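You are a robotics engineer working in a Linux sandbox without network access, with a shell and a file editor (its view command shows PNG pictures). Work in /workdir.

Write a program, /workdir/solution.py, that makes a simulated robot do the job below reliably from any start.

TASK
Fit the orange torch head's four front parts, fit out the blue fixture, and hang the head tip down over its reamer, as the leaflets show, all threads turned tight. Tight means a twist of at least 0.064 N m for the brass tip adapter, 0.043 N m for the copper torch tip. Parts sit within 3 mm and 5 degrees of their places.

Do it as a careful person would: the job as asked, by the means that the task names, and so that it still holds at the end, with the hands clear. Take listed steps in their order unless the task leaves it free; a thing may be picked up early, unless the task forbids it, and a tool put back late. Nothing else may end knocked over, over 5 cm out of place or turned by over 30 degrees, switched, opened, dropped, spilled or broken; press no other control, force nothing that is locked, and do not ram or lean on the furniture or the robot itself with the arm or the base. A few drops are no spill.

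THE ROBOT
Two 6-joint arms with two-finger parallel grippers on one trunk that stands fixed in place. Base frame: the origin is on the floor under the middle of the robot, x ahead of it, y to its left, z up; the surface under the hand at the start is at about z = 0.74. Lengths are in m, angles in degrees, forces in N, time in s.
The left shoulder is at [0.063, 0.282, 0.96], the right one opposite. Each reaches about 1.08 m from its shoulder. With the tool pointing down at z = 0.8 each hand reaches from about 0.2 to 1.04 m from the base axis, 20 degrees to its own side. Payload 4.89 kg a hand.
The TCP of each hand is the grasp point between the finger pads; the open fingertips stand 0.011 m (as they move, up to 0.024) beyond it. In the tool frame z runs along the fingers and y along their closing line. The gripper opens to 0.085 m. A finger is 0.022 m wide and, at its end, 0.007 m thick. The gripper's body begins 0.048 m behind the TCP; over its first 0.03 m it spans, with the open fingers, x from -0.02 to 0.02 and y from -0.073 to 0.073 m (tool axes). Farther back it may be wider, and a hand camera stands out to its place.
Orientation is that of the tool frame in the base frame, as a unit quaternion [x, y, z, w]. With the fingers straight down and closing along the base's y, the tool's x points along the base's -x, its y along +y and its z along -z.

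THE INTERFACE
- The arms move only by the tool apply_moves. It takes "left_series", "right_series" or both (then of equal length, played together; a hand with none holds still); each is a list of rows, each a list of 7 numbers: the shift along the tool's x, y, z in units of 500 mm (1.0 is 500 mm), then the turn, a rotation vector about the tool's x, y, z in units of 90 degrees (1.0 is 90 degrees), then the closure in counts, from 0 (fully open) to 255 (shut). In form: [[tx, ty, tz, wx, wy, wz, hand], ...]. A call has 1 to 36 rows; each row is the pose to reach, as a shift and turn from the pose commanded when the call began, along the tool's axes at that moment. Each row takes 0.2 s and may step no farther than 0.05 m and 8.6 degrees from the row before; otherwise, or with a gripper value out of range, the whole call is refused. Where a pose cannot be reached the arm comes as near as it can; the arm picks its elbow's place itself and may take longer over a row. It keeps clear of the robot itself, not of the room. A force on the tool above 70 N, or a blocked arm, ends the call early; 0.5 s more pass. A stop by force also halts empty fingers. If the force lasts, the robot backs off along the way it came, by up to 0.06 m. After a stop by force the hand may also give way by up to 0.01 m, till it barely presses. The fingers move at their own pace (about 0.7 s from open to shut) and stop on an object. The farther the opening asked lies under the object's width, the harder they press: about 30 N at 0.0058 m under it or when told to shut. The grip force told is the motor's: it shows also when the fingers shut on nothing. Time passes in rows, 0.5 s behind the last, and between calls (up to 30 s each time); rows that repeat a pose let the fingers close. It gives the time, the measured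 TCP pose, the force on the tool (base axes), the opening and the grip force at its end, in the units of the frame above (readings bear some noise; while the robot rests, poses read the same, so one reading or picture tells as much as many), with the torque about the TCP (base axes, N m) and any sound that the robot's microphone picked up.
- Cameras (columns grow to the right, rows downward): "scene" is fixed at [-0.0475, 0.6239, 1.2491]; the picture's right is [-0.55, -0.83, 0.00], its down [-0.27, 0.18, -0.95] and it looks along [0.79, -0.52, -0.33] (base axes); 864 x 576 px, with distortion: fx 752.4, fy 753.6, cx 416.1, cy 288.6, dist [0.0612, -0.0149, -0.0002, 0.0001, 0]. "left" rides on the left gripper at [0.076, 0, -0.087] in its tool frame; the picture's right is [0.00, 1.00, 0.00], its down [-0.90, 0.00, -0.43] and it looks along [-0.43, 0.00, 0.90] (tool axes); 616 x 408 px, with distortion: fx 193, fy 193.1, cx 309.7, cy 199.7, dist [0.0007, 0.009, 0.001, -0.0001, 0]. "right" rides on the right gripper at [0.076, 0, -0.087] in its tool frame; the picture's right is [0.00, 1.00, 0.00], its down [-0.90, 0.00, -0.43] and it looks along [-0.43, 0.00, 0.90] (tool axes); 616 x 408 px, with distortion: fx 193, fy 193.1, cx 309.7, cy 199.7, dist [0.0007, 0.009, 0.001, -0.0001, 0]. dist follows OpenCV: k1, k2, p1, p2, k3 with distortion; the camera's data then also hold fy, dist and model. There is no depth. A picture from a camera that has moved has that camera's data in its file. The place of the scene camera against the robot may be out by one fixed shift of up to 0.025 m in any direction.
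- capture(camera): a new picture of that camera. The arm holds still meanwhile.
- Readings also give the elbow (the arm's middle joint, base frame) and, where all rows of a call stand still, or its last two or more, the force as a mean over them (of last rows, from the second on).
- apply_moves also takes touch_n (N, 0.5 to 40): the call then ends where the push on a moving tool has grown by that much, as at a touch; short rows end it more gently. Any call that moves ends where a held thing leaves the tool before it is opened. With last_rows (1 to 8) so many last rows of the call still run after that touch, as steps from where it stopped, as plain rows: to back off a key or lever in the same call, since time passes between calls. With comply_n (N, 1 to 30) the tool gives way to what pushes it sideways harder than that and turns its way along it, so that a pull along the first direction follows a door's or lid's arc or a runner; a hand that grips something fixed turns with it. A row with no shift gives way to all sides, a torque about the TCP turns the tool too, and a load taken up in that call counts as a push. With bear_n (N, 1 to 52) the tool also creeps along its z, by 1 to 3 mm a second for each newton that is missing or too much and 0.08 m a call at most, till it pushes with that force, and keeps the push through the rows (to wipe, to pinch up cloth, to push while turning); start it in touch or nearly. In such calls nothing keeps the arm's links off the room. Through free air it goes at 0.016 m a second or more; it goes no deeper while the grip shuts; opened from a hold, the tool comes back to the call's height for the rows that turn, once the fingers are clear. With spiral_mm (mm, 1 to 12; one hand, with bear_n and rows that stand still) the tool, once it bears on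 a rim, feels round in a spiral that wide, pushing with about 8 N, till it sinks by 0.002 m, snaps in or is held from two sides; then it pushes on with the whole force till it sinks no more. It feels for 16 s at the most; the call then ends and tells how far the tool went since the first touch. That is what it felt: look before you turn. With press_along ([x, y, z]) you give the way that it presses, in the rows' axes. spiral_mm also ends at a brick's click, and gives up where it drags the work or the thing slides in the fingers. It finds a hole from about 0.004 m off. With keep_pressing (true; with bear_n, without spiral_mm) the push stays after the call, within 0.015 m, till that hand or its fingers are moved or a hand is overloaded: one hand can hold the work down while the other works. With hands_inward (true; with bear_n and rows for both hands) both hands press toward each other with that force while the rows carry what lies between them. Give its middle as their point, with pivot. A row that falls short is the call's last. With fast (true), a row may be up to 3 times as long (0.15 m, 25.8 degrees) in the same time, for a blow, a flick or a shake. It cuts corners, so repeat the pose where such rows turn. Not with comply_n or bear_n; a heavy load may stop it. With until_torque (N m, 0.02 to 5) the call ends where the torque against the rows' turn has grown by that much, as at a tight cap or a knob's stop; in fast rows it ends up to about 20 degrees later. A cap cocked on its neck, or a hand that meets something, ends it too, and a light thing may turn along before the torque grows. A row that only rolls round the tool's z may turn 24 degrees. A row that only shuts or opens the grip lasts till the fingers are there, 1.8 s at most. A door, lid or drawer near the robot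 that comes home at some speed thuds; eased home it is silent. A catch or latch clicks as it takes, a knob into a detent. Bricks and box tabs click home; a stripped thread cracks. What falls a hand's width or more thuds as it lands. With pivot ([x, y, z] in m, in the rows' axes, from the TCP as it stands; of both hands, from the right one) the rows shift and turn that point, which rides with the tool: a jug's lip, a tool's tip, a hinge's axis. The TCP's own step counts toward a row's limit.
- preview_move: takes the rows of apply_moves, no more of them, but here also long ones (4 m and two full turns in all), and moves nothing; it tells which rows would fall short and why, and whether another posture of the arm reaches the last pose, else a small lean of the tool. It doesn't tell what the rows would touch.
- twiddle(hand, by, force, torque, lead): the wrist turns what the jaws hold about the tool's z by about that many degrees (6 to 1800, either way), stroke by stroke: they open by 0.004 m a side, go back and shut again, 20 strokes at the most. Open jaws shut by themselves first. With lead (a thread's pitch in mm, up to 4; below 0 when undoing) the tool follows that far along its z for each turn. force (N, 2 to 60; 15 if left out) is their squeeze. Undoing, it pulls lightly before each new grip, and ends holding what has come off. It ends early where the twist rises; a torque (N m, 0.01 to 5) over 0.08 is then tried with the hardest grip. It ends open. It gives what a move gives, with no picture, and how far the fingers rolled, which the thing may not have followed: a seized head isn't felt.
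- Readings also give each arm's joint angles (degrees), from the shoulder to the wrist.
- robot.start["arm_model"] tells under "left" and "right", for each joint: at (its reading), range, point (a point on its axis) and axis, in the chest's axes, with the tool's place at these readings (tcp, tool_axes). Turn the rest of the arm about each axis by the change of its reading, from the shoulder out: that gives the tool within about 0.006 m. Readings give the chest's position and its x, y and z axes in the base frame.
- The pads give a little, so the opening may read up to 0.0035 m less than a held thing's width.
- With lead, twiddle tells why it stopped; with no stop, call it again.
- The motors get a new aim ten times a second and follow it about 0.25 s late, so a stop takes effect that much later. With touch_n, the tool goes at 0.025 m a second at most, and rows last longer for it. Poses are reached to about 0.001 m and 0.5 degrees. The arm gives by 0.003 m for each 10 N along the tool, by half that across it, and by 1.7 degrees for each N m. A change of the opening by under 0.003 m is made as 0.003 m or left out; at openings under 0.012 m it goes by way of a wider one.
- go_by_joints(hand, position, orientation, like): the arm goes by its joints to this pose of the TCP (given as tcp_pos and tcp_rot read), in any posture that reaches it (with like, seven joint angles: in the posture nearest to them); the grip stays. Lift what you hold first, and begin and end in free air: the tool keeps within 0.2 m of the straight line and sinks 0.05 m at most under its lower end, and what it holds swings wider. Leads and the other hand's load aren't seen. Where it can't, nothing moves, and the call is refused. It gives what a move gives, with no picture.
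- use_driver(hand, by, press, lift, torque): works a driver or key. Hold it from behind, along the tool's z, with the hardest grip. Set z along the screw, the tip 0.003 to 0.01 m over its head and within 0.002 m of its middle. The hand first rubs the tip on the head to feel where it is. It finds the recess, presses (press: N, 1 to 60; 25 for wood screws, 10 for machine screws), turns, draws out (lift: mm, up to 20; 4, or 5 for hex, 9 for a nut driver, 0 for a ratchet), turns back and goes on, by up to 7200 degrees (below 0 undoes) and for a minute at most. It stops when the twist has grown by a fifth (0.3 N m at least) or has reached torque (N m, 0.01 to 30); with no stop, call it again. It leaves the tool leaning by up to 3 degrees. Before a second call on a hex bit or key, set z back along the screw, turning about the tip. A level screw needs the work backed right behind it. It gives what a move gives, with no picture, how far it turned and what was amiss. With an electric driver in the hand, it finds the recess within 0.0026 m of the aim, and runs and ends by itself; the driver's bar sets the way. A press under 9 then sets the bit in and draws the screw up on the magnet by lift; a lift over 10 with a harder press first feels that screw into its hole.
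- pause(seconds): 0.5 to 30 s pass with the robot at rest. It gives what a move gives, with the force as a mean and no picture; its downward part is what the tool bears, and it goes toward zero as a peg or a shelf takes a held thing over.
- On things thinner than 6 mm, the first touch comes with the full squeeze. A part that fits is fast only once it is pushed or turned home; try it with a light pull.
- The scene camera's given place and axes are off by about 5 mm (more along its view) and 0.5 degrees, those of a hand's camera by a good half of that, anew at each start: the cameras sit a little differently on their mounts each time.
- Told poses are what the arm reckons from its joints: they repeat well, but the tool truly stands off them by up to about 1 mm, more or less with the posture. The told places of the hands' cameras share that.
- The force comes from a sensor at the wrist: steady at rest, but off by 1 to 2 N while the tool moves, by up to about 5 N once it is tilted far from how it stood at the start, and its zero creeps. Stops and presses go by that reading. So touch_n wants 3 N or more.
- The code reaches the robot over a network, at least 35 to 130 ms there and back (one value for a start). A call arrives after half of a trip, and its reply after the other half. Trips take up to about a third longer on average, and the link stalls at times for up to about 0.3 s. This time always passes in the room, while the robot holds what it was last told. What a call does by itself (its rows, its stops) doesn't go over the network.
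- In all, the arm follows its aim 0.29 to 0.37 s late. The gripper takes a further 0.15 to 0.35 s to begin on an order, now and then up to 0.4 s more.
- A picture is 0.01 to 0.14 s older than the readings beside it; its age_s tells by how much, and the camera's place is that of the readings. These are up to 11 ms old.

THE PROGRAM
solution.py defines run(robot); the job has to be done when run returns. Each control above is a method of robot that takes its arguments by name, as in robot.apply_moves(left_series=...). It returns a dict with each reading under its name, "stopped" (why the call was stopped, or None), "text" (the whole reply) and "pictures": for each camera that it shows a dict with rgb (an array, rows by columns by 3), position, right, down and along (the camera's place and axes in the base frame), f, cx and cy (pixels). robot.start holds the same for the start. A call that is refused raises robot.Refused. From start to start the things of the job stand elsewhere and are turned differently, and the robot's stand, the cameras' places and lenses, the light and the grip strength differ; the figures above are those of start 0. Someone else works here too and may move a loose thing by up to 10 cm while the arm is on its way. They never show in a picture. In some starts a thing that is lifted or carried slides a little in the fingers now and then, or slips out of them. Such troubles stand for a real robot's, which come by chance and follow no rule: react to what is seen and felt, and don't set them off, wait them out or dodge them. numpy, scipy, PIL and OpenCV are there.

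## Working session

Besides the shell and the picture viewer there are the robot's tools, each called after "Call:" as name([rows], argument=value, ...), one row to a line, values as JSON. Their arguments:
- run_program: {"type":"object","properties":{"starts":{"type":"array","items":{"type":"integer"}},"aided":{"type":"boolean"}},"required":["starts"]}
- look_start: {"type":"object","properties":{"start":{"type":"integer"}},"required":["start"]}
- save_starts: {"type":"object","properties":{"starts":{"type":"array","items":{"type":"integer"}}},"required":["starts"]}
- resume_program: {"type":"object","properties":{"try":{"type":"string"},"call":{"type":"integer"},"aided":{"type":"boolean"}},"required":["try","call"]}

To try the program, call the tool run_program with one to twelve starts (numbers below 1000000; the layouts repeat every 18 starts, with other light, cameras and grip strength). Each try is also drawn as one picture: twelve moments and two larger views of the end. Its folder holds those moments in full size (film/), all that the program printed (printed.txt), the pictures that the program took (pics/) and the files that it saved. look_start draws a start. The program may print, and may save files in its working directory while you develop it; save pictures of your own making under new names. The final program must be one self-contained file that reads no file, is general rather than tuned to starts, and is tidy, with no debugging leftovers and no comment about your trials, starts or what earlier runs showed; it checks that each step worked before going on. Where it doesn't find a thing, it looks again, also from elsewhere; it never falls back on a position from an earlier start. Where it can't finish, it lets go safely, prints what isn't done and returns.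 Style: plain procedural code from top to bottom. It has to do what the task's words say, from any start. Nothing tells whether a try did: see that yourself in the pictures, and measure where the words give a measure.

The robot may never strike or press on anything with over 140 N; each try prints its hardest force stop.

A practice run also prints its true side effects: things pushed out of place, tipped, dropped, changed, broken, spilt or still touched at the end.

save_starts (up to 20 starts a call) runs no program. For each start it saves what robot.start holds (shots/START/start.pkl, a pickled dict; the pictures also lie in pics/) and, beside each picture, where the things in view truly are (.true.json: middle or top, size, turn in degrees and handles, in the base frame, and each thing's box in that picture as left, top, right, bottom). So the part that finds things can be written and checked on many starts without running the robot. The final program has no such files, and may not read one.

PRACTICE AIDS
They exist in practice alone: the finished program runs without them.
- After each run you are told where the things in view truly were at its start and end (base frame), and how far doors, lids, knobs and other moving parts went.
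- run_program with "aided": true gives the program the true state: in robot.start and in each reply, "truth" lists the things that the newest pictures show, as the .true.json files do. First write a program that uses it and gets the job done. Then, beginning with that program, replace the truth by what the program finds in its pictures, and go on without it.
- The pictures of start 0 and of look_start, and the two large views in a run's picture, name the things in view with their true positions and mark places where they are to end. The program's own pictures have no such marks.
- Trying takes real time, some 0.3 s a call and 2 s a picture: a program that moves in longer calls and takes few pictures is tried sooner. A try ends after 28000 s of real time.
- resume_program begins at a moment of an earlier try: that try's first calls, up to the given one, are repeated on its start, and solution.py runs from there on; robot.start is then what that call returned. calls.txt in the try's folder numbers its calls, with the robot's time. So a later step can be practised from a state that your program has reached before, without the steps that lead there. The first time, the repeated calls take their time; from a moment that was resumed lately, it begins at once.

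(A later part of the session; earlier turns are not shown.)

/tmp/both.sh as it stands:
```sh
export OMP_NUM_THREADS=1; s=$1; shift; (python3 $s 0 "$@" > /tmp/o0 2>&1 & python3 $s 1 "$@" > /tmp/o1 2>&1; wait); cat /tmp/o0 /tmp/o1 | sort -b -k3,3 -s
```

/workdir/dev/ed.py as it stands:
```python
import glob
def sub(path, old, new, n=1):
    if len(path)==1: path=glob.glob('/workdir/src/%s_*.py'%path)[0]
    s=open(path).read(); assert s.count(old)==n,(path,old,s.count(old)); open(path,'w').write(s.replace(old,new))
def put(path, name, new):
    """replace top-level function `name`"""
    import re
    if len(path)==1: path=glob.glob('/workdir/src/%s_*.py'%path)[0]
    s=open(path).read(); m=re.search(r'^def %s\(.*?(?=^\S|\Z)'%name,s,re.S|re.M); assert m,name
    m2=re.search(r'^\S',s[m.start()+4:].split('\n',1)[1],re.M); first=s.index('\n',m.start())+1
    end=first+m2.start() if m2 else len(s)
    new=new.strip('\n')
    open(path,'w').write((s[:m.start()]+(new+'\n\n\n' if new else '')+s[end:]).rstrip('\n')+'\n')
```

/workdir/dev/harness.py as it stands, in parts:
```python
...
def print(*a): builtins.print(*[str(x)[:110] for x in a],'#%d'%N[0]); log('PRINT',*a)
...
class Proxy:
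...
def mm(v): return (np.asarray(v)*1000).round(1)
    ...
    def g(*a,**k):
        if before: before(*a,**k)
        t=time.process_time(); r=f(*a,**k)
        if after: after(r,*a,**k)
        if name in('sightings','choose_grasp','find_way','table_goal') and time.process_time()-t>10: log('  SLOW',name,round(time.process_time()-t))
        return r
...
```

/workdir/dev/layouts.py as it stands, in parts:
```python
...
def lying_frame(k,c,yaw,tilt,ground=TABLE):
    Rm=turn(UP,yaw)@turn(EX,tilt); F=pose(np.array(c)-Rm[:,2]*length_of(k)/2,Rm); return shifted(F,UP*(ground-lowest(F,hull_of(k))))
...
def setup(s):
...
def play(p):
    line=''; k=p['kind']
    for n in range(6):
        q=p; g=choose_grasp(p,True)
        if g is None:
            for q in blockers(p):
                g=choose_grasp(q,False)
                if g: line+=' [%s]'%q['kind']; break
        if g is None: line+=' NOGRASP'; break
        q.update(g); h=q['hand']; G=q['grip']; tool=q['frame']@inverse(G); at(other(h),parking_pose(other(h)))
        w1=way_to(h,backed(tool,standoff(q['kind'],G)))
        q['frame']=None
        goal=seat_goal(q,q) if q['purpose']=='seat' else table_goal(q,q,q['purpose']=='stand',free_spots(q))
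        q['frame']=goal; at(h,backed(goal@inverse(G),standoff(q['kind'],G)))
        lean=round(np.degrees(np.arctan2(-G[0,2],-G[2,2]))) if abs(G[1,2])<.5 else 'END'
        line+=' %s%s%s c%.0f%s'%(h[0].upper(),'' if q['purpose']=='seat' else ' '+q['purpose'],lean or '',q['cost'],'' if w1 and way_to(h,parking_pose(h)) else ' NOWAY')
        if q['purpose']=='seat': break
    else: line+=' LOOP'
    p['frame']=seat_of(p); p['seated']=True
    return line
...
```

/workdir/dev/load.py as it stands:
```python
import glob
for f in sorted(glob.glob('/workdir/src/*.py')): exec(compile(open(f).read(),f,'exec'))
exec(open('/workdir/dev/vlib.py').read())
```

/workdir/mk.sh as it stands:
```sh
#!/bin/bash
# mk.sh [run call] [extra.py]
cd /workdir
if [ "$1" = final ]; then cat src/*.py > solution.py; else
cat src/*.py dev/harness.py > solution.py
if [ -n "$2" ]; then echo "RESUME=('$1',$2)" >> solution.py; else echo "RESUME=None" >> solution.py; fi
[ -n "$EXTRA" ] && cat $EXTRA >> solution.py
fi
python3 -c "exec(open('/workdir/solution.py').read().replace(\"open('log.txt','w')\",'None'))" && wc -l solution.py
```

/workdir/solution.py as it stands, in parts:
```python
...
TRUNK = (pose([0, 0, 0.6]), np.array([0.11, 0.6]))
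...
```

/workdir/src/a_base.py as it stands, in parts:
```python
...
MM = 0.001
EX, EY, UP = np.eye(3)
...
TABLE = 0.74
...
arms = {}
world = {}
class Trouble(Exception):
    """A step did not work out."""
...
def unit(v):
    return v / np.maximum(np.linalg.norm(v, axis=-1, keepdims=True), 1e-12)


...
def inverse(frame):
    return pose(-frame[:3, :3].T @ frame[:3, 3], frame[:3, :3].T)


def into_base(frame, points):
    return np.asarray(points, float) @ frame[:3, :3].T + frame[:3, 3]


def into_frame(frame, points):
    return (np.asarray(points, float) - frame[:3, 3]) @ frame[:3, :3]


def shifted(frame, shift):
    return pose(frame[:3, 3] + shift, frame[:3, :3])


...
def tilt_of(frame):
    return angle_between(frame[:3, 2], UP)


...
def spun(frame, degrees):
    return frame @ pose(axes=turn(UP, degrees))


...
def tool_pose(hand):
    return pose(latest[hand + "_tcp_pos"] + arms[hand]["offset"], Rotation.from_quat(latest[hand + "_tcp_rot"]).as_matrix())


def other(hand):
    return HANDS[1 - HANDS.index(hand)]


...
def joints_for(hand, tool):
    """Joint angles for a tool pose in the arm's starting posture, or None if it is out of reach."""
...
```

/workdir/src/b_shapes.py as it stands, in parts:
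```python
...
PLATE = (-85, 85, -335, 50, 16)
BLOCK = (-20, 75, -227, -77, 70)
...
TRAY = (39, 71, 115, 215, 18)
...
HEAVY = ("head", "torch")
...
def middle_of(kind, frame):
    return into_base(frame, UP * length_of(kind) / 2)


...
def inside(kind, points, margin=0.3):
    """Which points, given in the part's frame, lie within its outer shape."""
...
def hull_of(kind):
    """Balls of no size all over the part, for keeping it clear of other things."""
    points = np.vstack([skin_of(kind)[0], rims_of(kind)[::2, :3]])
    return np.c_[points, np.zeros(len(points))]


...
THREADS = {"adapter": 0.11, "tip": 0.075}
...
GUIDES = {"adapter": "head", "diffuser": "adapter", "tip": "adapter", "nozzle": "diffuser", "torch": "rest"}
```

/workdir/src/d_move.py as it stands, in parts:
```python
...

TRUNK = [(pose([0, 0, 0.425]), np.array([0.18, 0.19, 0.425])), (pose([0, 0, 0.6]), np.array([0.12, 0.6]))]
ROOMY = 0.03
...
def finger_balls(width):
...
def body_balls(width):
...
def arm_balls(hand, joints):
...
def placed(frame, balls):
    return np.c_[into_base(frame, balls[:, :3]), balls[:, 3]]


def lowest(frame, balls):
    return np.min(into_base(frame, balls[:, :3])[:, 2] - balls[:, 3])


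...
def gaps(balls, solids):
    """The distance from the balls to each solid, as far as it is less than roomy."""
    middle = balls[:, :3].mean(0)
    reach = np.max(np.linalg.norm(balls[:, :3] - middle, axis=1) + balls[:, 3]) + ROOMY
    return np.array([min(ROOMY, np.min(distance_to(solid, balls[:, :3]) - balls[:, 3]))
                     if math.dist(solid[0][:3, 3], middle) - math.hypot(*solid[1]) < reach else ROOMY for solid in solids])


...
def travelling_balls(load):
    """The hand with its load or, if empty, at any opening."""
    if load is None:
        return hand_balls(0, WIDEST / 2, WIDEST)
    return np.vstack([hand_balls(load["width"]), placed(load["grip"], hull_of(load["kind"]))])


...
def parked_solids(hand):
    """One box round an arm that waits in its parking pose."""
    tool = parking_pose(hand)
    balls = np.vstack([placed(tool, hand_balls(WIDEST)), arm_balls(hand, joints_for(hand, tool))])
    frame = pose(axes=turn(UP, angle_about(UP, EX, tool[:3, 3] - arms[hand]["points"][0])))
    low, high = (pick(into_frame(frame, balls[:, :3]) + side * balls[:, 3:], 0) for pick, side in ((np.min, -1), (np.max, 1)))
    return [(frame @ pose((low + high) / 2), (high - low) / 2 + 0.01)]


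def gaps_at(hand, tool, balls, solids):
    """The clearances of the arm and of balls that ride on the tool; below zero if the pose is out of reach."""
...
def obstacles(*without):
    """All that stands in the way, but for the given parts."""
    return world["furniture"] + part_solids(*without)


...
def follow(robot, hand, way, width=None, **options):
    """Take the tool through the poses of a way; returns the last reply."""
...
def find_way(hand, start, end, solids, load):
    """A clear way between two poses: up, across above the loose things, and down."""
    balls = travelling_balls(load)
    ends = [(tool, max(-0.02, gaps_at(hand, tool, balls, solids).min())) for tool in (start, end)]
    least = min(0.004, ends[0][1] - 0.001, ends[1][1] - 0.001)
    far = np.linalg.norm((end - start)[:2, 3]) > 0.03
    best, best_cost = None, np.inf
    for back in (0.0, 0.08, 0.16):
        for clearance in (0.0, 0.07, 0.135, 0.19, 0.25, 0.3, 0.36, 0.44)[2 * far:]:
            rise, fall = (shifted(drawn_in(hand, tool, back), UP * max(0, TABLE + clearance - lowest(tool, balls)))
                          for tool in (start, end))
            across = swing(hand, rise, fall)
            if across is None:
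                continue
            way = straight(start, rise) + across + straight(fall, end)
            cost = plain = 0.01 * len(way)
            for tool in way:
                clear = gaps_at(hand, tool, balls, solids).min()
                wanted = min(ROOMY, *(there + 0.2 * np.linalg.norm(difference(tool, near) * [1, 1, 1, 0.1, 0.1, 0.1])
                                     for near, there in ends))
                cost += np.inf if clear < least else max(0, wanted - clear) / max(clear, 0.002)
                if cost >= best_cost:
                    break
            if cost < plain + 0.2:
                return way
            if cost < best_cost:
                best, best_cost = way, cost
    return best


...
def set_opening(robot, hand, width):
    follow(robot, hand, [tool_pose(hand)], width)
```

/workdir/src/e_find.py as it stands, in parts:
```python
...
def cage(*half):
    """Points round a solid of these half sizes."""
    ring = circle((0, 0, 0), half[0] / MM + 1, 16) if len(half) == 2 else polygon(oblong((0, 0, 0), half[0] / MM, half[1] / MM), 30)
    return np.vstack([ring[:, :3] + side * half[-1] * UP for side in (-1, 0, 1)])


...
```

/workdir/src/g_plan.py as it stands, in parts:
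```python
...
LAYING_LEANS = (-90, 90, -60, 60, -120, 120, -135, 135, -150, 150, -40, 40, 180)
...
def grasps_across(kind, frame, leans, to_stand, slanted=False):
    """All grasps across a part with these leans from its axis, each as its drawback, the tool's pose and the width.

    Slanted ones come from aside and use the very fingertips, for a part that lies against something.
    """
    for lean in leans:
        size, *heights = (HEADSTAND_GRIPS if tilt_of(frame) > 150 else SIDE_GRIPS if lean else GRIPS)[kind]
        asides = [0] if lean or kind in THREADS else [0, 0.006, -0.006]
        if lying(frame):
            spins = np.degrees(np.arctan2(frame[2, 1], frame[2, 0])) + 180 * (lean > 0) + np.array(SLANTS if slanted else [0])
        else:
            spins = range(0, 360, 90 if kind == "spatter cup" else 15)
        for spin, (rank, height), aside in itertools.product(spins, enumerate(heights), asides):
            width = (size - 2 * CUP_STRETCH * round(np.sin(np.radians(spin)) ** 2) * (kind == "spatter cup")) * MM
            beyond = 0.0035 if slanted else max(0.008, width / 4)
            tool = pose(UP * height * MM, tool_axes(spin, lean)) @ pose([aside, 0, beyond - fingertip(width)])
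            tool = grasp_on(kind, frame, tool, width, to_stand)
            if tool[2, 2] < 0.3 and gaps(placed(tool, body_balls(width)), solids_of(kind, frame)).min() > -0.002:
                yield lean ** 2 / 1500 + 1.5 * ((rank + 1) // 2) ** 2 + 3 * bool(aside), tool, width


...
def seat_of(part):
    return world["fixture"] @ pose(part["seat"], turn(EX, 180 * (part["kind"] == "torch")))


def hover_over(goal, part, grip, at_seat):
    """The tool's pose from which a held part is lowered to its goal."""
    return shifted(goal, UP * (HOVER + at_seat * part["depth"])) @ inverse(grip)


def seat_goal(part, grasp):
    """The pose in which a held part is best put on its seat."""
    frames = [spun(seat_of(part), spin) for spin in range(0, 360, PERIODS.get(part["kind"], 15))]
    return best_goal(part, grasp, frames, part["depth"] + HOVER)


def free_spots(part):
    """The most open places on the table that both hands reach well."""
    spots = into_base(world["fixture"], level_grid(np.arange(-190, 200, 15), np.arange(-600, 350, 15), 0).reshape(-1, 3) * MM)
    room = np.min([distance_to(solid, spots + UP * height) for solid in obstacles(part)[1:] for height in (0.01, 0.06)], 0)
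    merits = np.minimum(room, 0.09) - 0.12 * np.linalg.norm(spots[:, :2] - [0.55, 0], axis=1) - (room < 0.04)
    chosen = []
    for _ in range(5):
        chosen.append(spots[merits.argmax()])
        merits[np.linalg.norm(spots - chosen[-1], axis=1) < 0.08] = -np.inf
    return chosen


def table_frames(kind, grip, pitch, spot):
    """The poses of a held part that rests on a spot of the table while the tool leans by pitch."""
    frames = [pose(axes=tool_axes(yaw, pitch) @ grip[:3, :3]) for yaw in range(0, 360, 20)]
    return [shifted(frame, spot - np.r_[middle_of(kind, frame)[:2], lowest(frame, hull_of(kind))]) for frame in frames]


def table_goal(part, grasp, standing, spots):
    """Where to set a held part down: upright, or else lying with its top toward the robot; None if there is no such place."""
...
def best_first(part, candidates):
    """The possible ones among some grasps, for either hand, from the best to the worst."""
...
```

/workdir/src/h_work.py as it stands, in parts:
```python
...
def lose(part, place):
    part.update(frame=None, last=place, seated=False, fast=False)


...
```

```bash
cd /workdir && cat > dev/mc.py <<'E'
exec(open('/workdir/dev/layouts.py').read())
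TILTS={'adapter':[90,90,90,0],'diffuser':[0,90],'tip':[90],'nozzle':[90],'reamer':[110,110,90,63],'rest':[90,90,90,90,180],'spray cup':[77,77,180,0],'flask':[90],'spatter cup':[90,90,180,0],'reserve':[90]}
def scene(seed):
    rng=np.random.default_rng(seed); s=seed%18; setup(s)
    while 1:
        i=rng.integers(1,13); p=world['steps'][i]; k=p['kind']
        if p['frame'] is not None: break
    for q in world['steps'][:i]: q.update(frame=seat_of(q),seated=True)
    o=middle_of(k,p['frame']); S=obstacles(p)[1:]; tilt=rng.choice(TILTS[k]); spin=90*rng.integers(2)
    while 1:
        c=o+(seat_of(p)[:3,3]-o)*max(0,rng.uniform(-1,.7))+rng.normal(size=3)*.05
        x,y,_=into_frame(world['fixture'],c)/MM; top=0
        for x0,x1,y0,y1,t in (PLATE,BLOCK,TRAY):
            if x0<x<x1 and y0<y<y1: top=t
        if x<-235: continue
        F=spun(lying_frame(k,c,rng.uniform(0,360),tilt),spin); F=shifted(F,UP*(TABLE+top*MM+.0003-lowest(F,hull_of(k))))
        free=lambda F: gaps(placed(F,hull_of(k)),S).min()>0 and not any(inside(k,into_frame(F,into_base(f,cage(*h)))).any() for f,h in S if len(h)==2)
        if not free(F): continue
        if tilt==90 and k in('diffuser','nozzle','rest','flask','reserve') and top==0 and rng.random()<.4:
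            d=unit(np.cross(UP,F[:3,2]))*.002
            for n in range(100):
                if not free(shifted(F,d*(n+1))): F=shifted(F,d*n); break
        p['frame']=F; return p,'%d L%d %s t%d top%d %s az%.0f'%(seed,s,k,tilt,top,mm(into_frame(world['fixture'],middle_of(k,F)))[:2].round(),np.degrees(np.arctan2(F[1,2],F[0,2])))
if 'mc.py' in sys.argv[0]:
    seeds=eval(sys.argv[2])
    for seed in list(seeds)[int(sys.argv[1])::2]:
        p,txt=scene(seed); t0=time.time(); print(txt,play(p),'%.0fs'%(time.time()-t0),flush=True)
E
timeout 570 bash /tmp/both.sh dev/mc.py 'range(100)' > /tmp/mc.txt; cat /tmp/o0 /tmp/o1 | wc -l; cat /tmp/o0 /tmp/o1 | grep -E "NOGRASP|LOOP|NOWAY|Error|\]  ?.*\[| [0-9]{3}s"
```

```text
100
16 L16 spray cup t180 top0 [ -46. -390.] az-135  R lay180 c22 L lay180 c22 L lay180 c22 L lay180 c22 L lay180 c22 L lay180 c22 LOOP 138s
40 L4 spray cup t180 top16 [  13. -314.] az81  L lay180 c22 L lay180 c22 L lay180 c22 L lay180 c22 L lay180 c22 L lay180 c22 LOOP 89s
27 L9 adapter t90 top0 [-152.   22.] az55  L stand60 c8 L c4 NOWAY 7s
43 L7 spray cup t180 top0 [-122. -251.] az-106  L lay180 c22 L lay180 c22 L lay180 c22 L lay180 c22 L lay180 c22 L lay180 c22 LOOP 137s
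73 L1 reserve t90 top0 [ 142. -189.] az54  R stand-75 c11 NOWAY L c0 4s
81 L9 adapter t90 top0 [-68.  81.] az78  L stand45 c8 L c4 NOWAY 8s
```

```bash
cd /workdir && grep -E "spray cup|spatter|rest" /tmp/mc.txt | cut -c1-150; cat > /tmp/m1.py <<'E'
exec(open('/workdir/dev/mc.py').read())
ow=way_to
def way_to(h,g):
    w=ow(h,g)
    if w is None:
        b=travelling_balls(None); print('NOWAY',h,mm(tool_pose(h)[:3,3]),joints_for(h,tool_pose(h)),'->',mm(g[:3,3]),joints_for(h,g),[ (mm(gaps_at(h,t,b,obstacles()).min()),gaps_at(h,t,b,obstacles()).argmin(),len(obstacles())) for t in (tool_pose(h),g)])
    return w
for s in (27,73,81):
    p,t=scene(s); print(t,play(p))
E
OMP_NUM_THREADS=1 python3 /tmp/m1.py
```

```text
6 L6 rest t90 top0 [ 160. -248.] az-98  R stand-45 c5 L c0 3s
62 L8 rest t90 top0 [   4. -413.] az26  R stand60 c6 L c0 3s
68 L14 rest t90 top0 [-153. -444.] az180  R stand-45 c3 L c0 2s
92 L2 rest t90 top0 [  99. -499.] az27  R stand-75 c7 L c0 2s
1 L1 rest t90 top0 [-110. -412.] az123  R stand-60 c10 L c0 2s
9 L9 rest t180 top0 [144. -80.] az-140  L lay-120 c14 R c7 5s
61 L7 rest t90 top0 [-118. -363.] az-91  R stand60 c4 L c0 2s
63 L9 rest t90 top0 [112. -13.] az86  L lay60 c9 R c7 4s
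95 L5 rest t90 top0 [-154. -189.] az77  R stand60 c4 L c1 2s
4 L4 spatter cup t0 top0 [ -32. -421.] az0  R c1 0s
8 L8 spatter cup t90 top0 [ -80. -617.] az68  R stand45 c4 L c0 1s
44 L8 spatter cup t90 top0 [  -5. -460.] az-31  R stand-60 c6 L c0 2s
78 L6 spatter cup t90 top0 [ -68. -548.] az47  R stand20 c12 L c1 2s
82 L10 spatter cup t0 top0 [ -43. -632.] az0  R c1 0s
5 L5 spatter cup t0 top0 [ -40. -405.] az0  R c1 0s
17 L17 spatter cup t0 top0 [-165. -531.] az0  R c1 0s
83 L11 spatter cup t90 top0 [ -55. -621.] az-130  R stand-60 c6 L c0 2s
85 L13 spatter cup t90 top0 [  28. -388.] az-7  R stand-75 c7 L c1 2s
91 L1 spatter cup t90 top0 [ -63. -479.] az12  R stand45 c10 L c1 2s
16 L16 spray cup t180 top0 [ -46. -390.] az-135  R lay180 c22 L lay180 c22 L lay180 c22 L lay180 c22 L lay180 c22 L lay180 c22 LOOP 138s
40 L4 spray cup t180 top16 [  13. -314.] az81  L lay180 c22 L lay180 c22 L lay180 c22 L lay180 c22 L lay180 c22 L lay180 c22 LOOP 89s
46 L10 spray cup t0 top0 [  18. -452.] az0  R c1 2s
58 L4 spray cup t77 top0 [-171. -397.] az20  R stand-75 c6 L c0 4s
64 L10 spray cup t0 top16 [  13. -326.] az0  R c1 2s
76 L4 spray cup t0 top16 [  50. -333.] az0  L c1 2s
88 L16 spray cup t77 top0 [ -55. -452.] az-28  R stand60 c5 L c1 2s
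25 L7 spray cup t77 top0 [-216. -240.] az45  L stand-60 c5 L c0 5s
31 L13 spray cup t0 top0 [ -91. -515.] az0  R c0 1s
43 L7 spray cup t180 top0 [-122. -251.] az-106  L lay180 c22 L lay180 c22 L lay180 c22 L lay180 c22 L lay180 c22 L lay180 c22 LOOP 137s
NOWAY left [ 535.  -213.   789.5] [ 44.5994  58.5829  97.1741 215.674   93.9812   2.3044] -> [ 585.  -255.   824.5] [ 43.1067  59.8304  46.003  105.8304  89.9985   3.108 ] [(np.float64(28.6), np.int64(0), 49), (np.float64(3.4), np.int64(49), 49)]
27 L9 adapter t90 top0 [-152.   22.] az55  L stand60 c8 L c4 NOWAY
NOWAY right [464.8 -29.  782.9] [ 52.3952  51.5152  87.7759  84.4082 153.2601 -32.1274] -> [ 400. -520. 1120.] [-38.594  -22.6584 111.2209  88.5638  89.9999 -38.5895] [(np.float64(8.4), np.int64(53), 53), (np.float64(30.0), np.int64(0), 53)]
73 L1 reserve t90 top0 [ 142. -189.] az54  R stand-75 c11 NOWAY L c0
NOWAY left [ 542.4 -219.2  803.1] [ 44.2435  50.9047  94.9078 190.7309  92.9982   3.0045] -> [ 585.  -255.   824.5] [ 43.1067  59.8304  46.003  105.8304  89.9985   3.108 ] [(np.float64(29.9), np.int64(49), 49), (np.float64(3.4), np.int64(49), 49)]
81 L9 adapter t90 top0 [-68.  81.] az78  L stand45 c8 L c4 NOWAY
```

```bash
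cd /workdir && cat > /tmp/e6.py <<'E'
exec(open('/workdir/dev/ed.py').read())
put('d','gaps_at','''def gaps_at(hand, tool, balls, solids, spare=0.02):
    """The clearances of the arm and of balls that ride on the tool, with room to spare from the robot itself.

    They are below zero if the pose is out of reach.
    """
    joints, own = joints_for(hand, tool), TRUNK + arms[other(hand)]["parked"]
    if joints is None:
        return np.full(len(solids + own), -1.0)
    arm, balls = arm_balls(hand, joints)[-16:] + [0, 0, 0, 0.008], placed(tool, balls)
    return np.r_[np.minimum(gaps(balls, solids), gaps(arm, solids)), gaps(np.vstack([arm, balls]) + [0, 0, 0, spare], own)]''')
sub('d','max(-0.02, gaps_at(hand, tool, balls, solids).min())','max(-0.02, gaps_at(hand, tool, balls, solids, 0).min())')
sub('d','clear = gaps_at(hand, tool, balls, solids).min()','clear = gaps_at(hand, tool, balls, solids, 0).min()')
sub('d','(high - low) / 2 + 0.01)]','(high - low) / 2)]')
sub('d','np.array([0.18, 0.19, 0.425])','np.array([0.175, 0.185, 0.425])')
E
python3 /tmp/e6.py; OMP_NUM_THREADS=1 python3 /tmp/m1.py;  cat > /tmp/m2.py <<'E'
exec(open('/workdir/dev/mc.py').read())
p,t=scene(16); k=p['kind']; F=p['frame']; spots=free_spots(p)
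for lean in LAYING_LEANS:
    c=list(grasps_across(k,F,[lean],False)); g=next(best_first(p,c),None)
    print(lean,len(c),g and (g['cost'],mm(g['grip'][:3,3])))
    if g:
        G=g['grip']; pitch=lean-np.sign(lean)*77; fr=table_frames(k,G,pitch,spots[0])
        T=fr[0]@inverse(G); print('   tilt',tilt_of(fr[0]),'low fingers',mm(lowest(T,finger_balls(g['width']))-TABLE),'body',mm(lowest(T,body_balls(g['width']))-TABLE),table_goal(p,g,False,spots) is not None)
E
OMP_NUM_THREADS=1 python3 /tmp/m2.py
```

```text
27 L9 adapter t90 top0 [-152.   22.] az55  L stand60 c8 R stand c1 R stand c1 R stand c1 R stand c1 R stand c1 LOOP
73 L1 reserve t90 top0 [ 142. -189.] az54  R stand-75 c11 L c1
81 L9 adapter t90 top0 [-68.  81.] az78  L stand45 c8 R stand c1 R stand c1 R stand c1 R stand c1 R stand c1 LOOP
-90 48 None
90 48 None
-60 0 None
60 0 None
-120 48 None
120 48 (np.float64(13.250993995346365), array([ 1.3,  0. , 15.5]))
   tilt 77.0 low fingers -1.5 body 8.1 False
-135 48 (np.float64(14.077370993293725), array([-1.1,  0. , 15.2]))
   tilt 76.99999999999999 low fingers -1.9 body 12.9 False
135 48 (np.float64(14.62649378829251), array([ 1.1,  0. , 15.2]))
   tilt 76.99999999999999 low fingers -1.8 body -28.9 False
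-150 48 (np.float64(16.470532870359513), array([-0.8,  0. , 14.9]))
   tilt 77.0 low fingers -1.3 body 2.5 False
150 48 (np.float64(16.5931683495678), array([ 0.8, -0. , 14.9]))
   tilt 77.0 low fingers -1.4 body -65.5 False
-40 0 None
40 0 None
180 48 (np.float64(22.159141058163176), array([ 0. ,  0. , 14.7]))
   tilt 77.0 low fingers -6.0 body -127.0 True
```

```bash
cd /workdir && cat > /tmp/e7.py <<'E'
exec(open('/workdir/dev/ed.py').read())
sub('g','asides = [0] if lean or kind in THREADS else','asides = [0] if 0 < abs(lean) < 110 or kind in THREADS else')
sub('g','''    """The most open places on the table that both hands reach well."""''','''    """The most open places on the table, other than the part's own, from where it can best go on to its seat."""''')
sub('g','''    chosen = []
''','''    merits -= 0.5 * (spots[:, 1] * np.sign(seat_of(part)[1, 3]) < -0.2)
    origin = part["last"] if part["frame"] is None else middle_of(part["kind"], part["frame"])
    merits -= 0.1 * (np.linalg.norm((spots - origin)[:, :2], axis=1) < 0.03)
    chosen = []
''')
sub('/workdir/dev/layouts.py',"q['frame']=None\n","lose(q,middle_of(q['kind'],q['frame']))\n")
E
python3 /tmp/e7.py; timeout 570 bash /tmp/both.sh dev/mc.py '[16,40,43,27,81,73]+list(range(100,230))' > /tmp/mc.txt; head -3 /tmp/o0 /tmp/o1; cat /tmp/o0 /tmp/o1 | wc -l; cat /tmp/o0 /tmp/o1 | grep -E "NOGRASP|LOOP|NOWAY|Error|\]  ?.*\[| [0-9]{3}s"
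```

```text
==> /tmp/o0 <==
16 L16 spray cup t180 top0 [ -46. -390.] az-135  R lay120 c17 R stand-60 c5 L c0 13s
43 L7 spray cup t180 top0 [-122. -251.] az-106  R lay120 c17 L stand-60 c4 L c1 20s
81 L9 adapter t90 top0 [-68.  81.] az78  L stand45 c8 L c1 3s

==> /tmp/o1 <==
40 L4 spray cup t180 top16 [  13. -314.] az81  R lay-135 c18 L stand-60 c4 L c1 19s
27 L9 adapter t90 top0 [-152.   22.] az55  L stand60 c8 L c1 3s
73 L1 reserve t90 top0 [ 142. -189.] az54  R stand-75 c11 L c1 4s
136
110 L2 flask t90 top0 [ 329. -188.] az-135  NOGRASP 2s
```

```bash
cd /workdir && grep -h -B1 -iE "left the|leaves|slipped|no longer held" runs/01[4-9]*/log.txt | grep -v PRINT | cut -c1-200 | head -40; cat dev/brief.py
```

```text
   #61 t169  l n6 [0.7613, 0.4016, 0.8095] F[0.2, -0.4, -0.5] w13.6 g36 
   #62 t171  l n12 [0.7632, 0.3665, 0.9228] F[0.0, -0.2, -0.1] w0.0 g26 stopped in row 5 (left hand): the held thing left the tool
--
   #213 t719 {'bear_n': 22} l n10 [0.7999, -0.0141, 0.8581] F[-3.6, 1.6, 21.4] w26.8 g2 heard: snap
   #214 t721  l n5 [0.7994, -0.0136, 0.8824] F[0.2, 0.2, -0.3] w23.6 g0 stopped in row 4 (left hand): the held thing left the tool
--
   #247 t964  r n5 [0.5894, -0.0994, 0.8097] F[0.3, -0.6, -1.1] w33.6 g25 
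   #248 t966  r n13 [0.597, -0.1011, 0.9643] F[0.0, -0.5, 0.7] w0.0 g20 stopped in row 5 (right hand): the held thing left the tool
--
   #305 t1124  r n6 [0.8963, -0.0628, 0.8419] F[0.3, 0.4, -1.8] w37.2 g24 
   #306 t1127  r n25 [0.8969, -0.0624, 1.0697] F[1.7, 0.5, -1.3] w8.4 g2 heard: thud | stopped in row 7 (right hand): the held thing left the tool
--
   #303 t816  r n6 [0.5087, -0.2649, 0.8272] F[0.1, 0.2, -0.8] w26.9 g36 
   #304 t818  r n12 [0.5738, -0.167, 0.9383] F[0.4, 0.3, 0.6] w0.0 g30 stopped in row 7 (right hand): the held thing left the tool
--
   #248 t738  r n6 [0.6978, -0.4249, 0.8105] F[-0.2, -0.6, -1.2] w33.2 g29 
   #249 t740  r n14 [0.7299, -0.379, 0.9129] F[-0.5, -0.3, 0.1] w0.0 g22 stopped in row 5 (right hand): the held thing left the tool
--
   #306 t802  r n1 [0.7402, -0.2462, 0.851] F[0.1, 0.0, 0.5] w51.7 g25 
   #307 t804  r n5 [0.7407, -0.246, 0.8857] F[-0.3, -0.1, -0.1] w41.2 g0 stopped in row 5 (right hand): the held thing left the tool
--
   #157 t457 {'bear_n': 22} l n10 [0.5755, 0.1352, 0.9883] F[-2.0, -1.4, 23.3] w13.2 g9 heard: snap
   #158 t458  l n5 [0.575, 0.1358, 1.015] F[-0.5, -1.2, 1.4] w14.4 g0 stopped in row 4 (left hand): the held thing left the tool
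--
   #475 t1071  r n6 [0.6148, -0.3822, 0.8278] F[1.8, -1.1, -2.6] w26.8 g33 
   #476 t1073  r n22 [0.6147, -0.3818, 0.9916] F[0.4, -1.0, -0.2] w0.0 g26 stopped in row 5 (right hand): the held thing left the tool
--
   #354 t643  r n6 [0.8178, -0.3257, 0.8106] F[0.0, 0.2, -1.4] w33.3 g36 
   #355 t645  r n6 [0.8041, -0.3233, 1.0107] F[-0.2, 0.1, -1.0] w0.0 g27 heard: thud | stopped in row 6 (right hand): the held thing left the tool
--
   #474 t941  l n5 [0.6299, 0.0732, 0.8263] F[-0.3, -0.7, -2.1] w25.9 g36 
   #475 t942  l n6 [0.6355, 0.0701, 0.9621] F[-0.4, -0.7, -0.2] w0.0 g29 stopped in row 5 (left hand): the held thing left the tool
import sys,re,glob
# brief.py run... : one short line per step
for run in sys.argv[1:]:
  for d in sorted(glob.glob(f'/workdir/runs/{run}')):
    try: L=open(d+'/log.txt').read().split('\n')
    except FileNotFoundError: continue
    out='== '+d.split('/')[-1]+':'; pecks=0
    def nums(s): return [float(x) for x in s.replace('[','').replace(']','').split()]
    def err(l):
        m=re.search(r'ERR (\[.*?\])',l); return nums(m[1]) if m else [0]
    for l in L:
        w=l.split()
        if not w: continue
        if w[0]=='peck': pecks+=1; z=nums(l[l.index('['):])[2]; continue
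        if w[0][0]=='#':
            m=re.search(r'rolled: (-?\d+)',l)
            if m and m[1]!='300': out+=' tw'+m[1]+('' if 'torque asked' in l else '?')
            m=re.search(r'heard: ([a-z, ]*)',l)
            if m: out+=' '+m[1].strip()+('32' if "32}" in l else '')
            m=re.search(r'(out of reach|blocked|above 70|force on the tool)',l)
            if m: out+=' !!'+m[1]+w[0]
            continue
        if pecks: out+=' p%d'%pecks*(pecks>1)+(' z%.0f'%z if kind not in('adapter','tip','nozzle') and abs(z)>2.4 else ''); pecks=0
        if w[0]=='MARK': kind=w[1]; out+=' | %s#%s'%(w[1][:5],w[-3])
        elif w[0]=='grasp':
            m=re.search(r'grasp (.*) (seat|stand|lay) (\w)\w* cost (\S+) .*lean (\S+)',l)
            if m[2]!='seat' or float(m[4])>4 and m[1]!='torch': out+=' %s%s %s c%.0f %.0f°'%(m[1]+' ' if not m[1].startswith(kind) else '',m[2],m[3],float(m[4]),float(m[5]))
        elif w[0]=='pregrasp':
            s=float(re.search(r'like (\S+)',l)[1])
            if s<.35 or max(map(abs,err(l)))>2.6: out+=' pre%.2f%s'%(s,err(l))
        elif w[0]=='inhand':
            a,b=re.findall(r'(\[.*?\]) lean (\S+)',l); dd=max(abs(x-y) for x,y in zip(nums(a[0]),nums(b[0]))); dl=float(b[1])-float(a[1])
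            if dd>2 or 2<abs(dl)<90: out+=' slid%.0f/%.0f°'%(dd,dl)
            if max(map(abs,err(l)))>2.6: out+=' inERR%s'%err(l)
        elif w[0]=='seated':
            s=float(re.search(r'share (\S+)',l)[1])
            if s<.55: out+=' seated%.2f'%s
        elif w[0]=='inspected': out+=' insp '+w[1][:5]+('' if 'True' in l else ' NO')+(str(err(l)) if max(map(abs,err(l)))>3 else '')
        elif w[0] in('PRINT','GONE','NOGRASP','REFUSED','SLOW','END','Traceback') or 'Error' in w[0]: out+=' <'+re.sub(r'stopped in row.*?: |; the comm.*|PRINT ','',l.strip())[:70]+'>'
    print(out)
```

```bash
cd /workdir && cat > /tmp/drop2.py <<'E'
# practice: drop parts on their way to the seat, and recover
_put=put_on_seat; _keep=keep_trying; RNG=[]
def put_on_seat(robot,part):
    if not RNG: RNG.append(np.random.default_rng(int(abs(world['fixture'][0,3])*1e7)))
    rng=RNG[0]; h=part['hand']; seat=seat_goal(part,part)
    if seat is not None and part['kind'] not in HEAVY and not part.get('dropped') and rng.random()<.5 and into_frame(world['fixture'],tool_pose(h)[:3,3])[0]>-.16:
        part['dropped']=True
        follow(robot,h,way_to(h,hover_over(seat,part,part['grip'],True))[:rng.integers(1,4)])
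        set_opening(robot,h,part['width']+.01); set_opening(robot,h,0); raise Trouble('HARNESS DROP')
    _put(robot,part)
def keep_trying(robot,part):
    if part['kind'] in GUIDES and not [p for p in world['steps'] if p['kind']==GUIDES[part['kind']]][0]['fast']: return
    try: _keep(robot,part)
    except Trouble as e:
        print('GAVE UP',e); part['last']=None if part['frame'] is None else part['last']
E
EXTRA=/tmp/drop2.py ./mk.sh
```

```text
2009 solution.py
```

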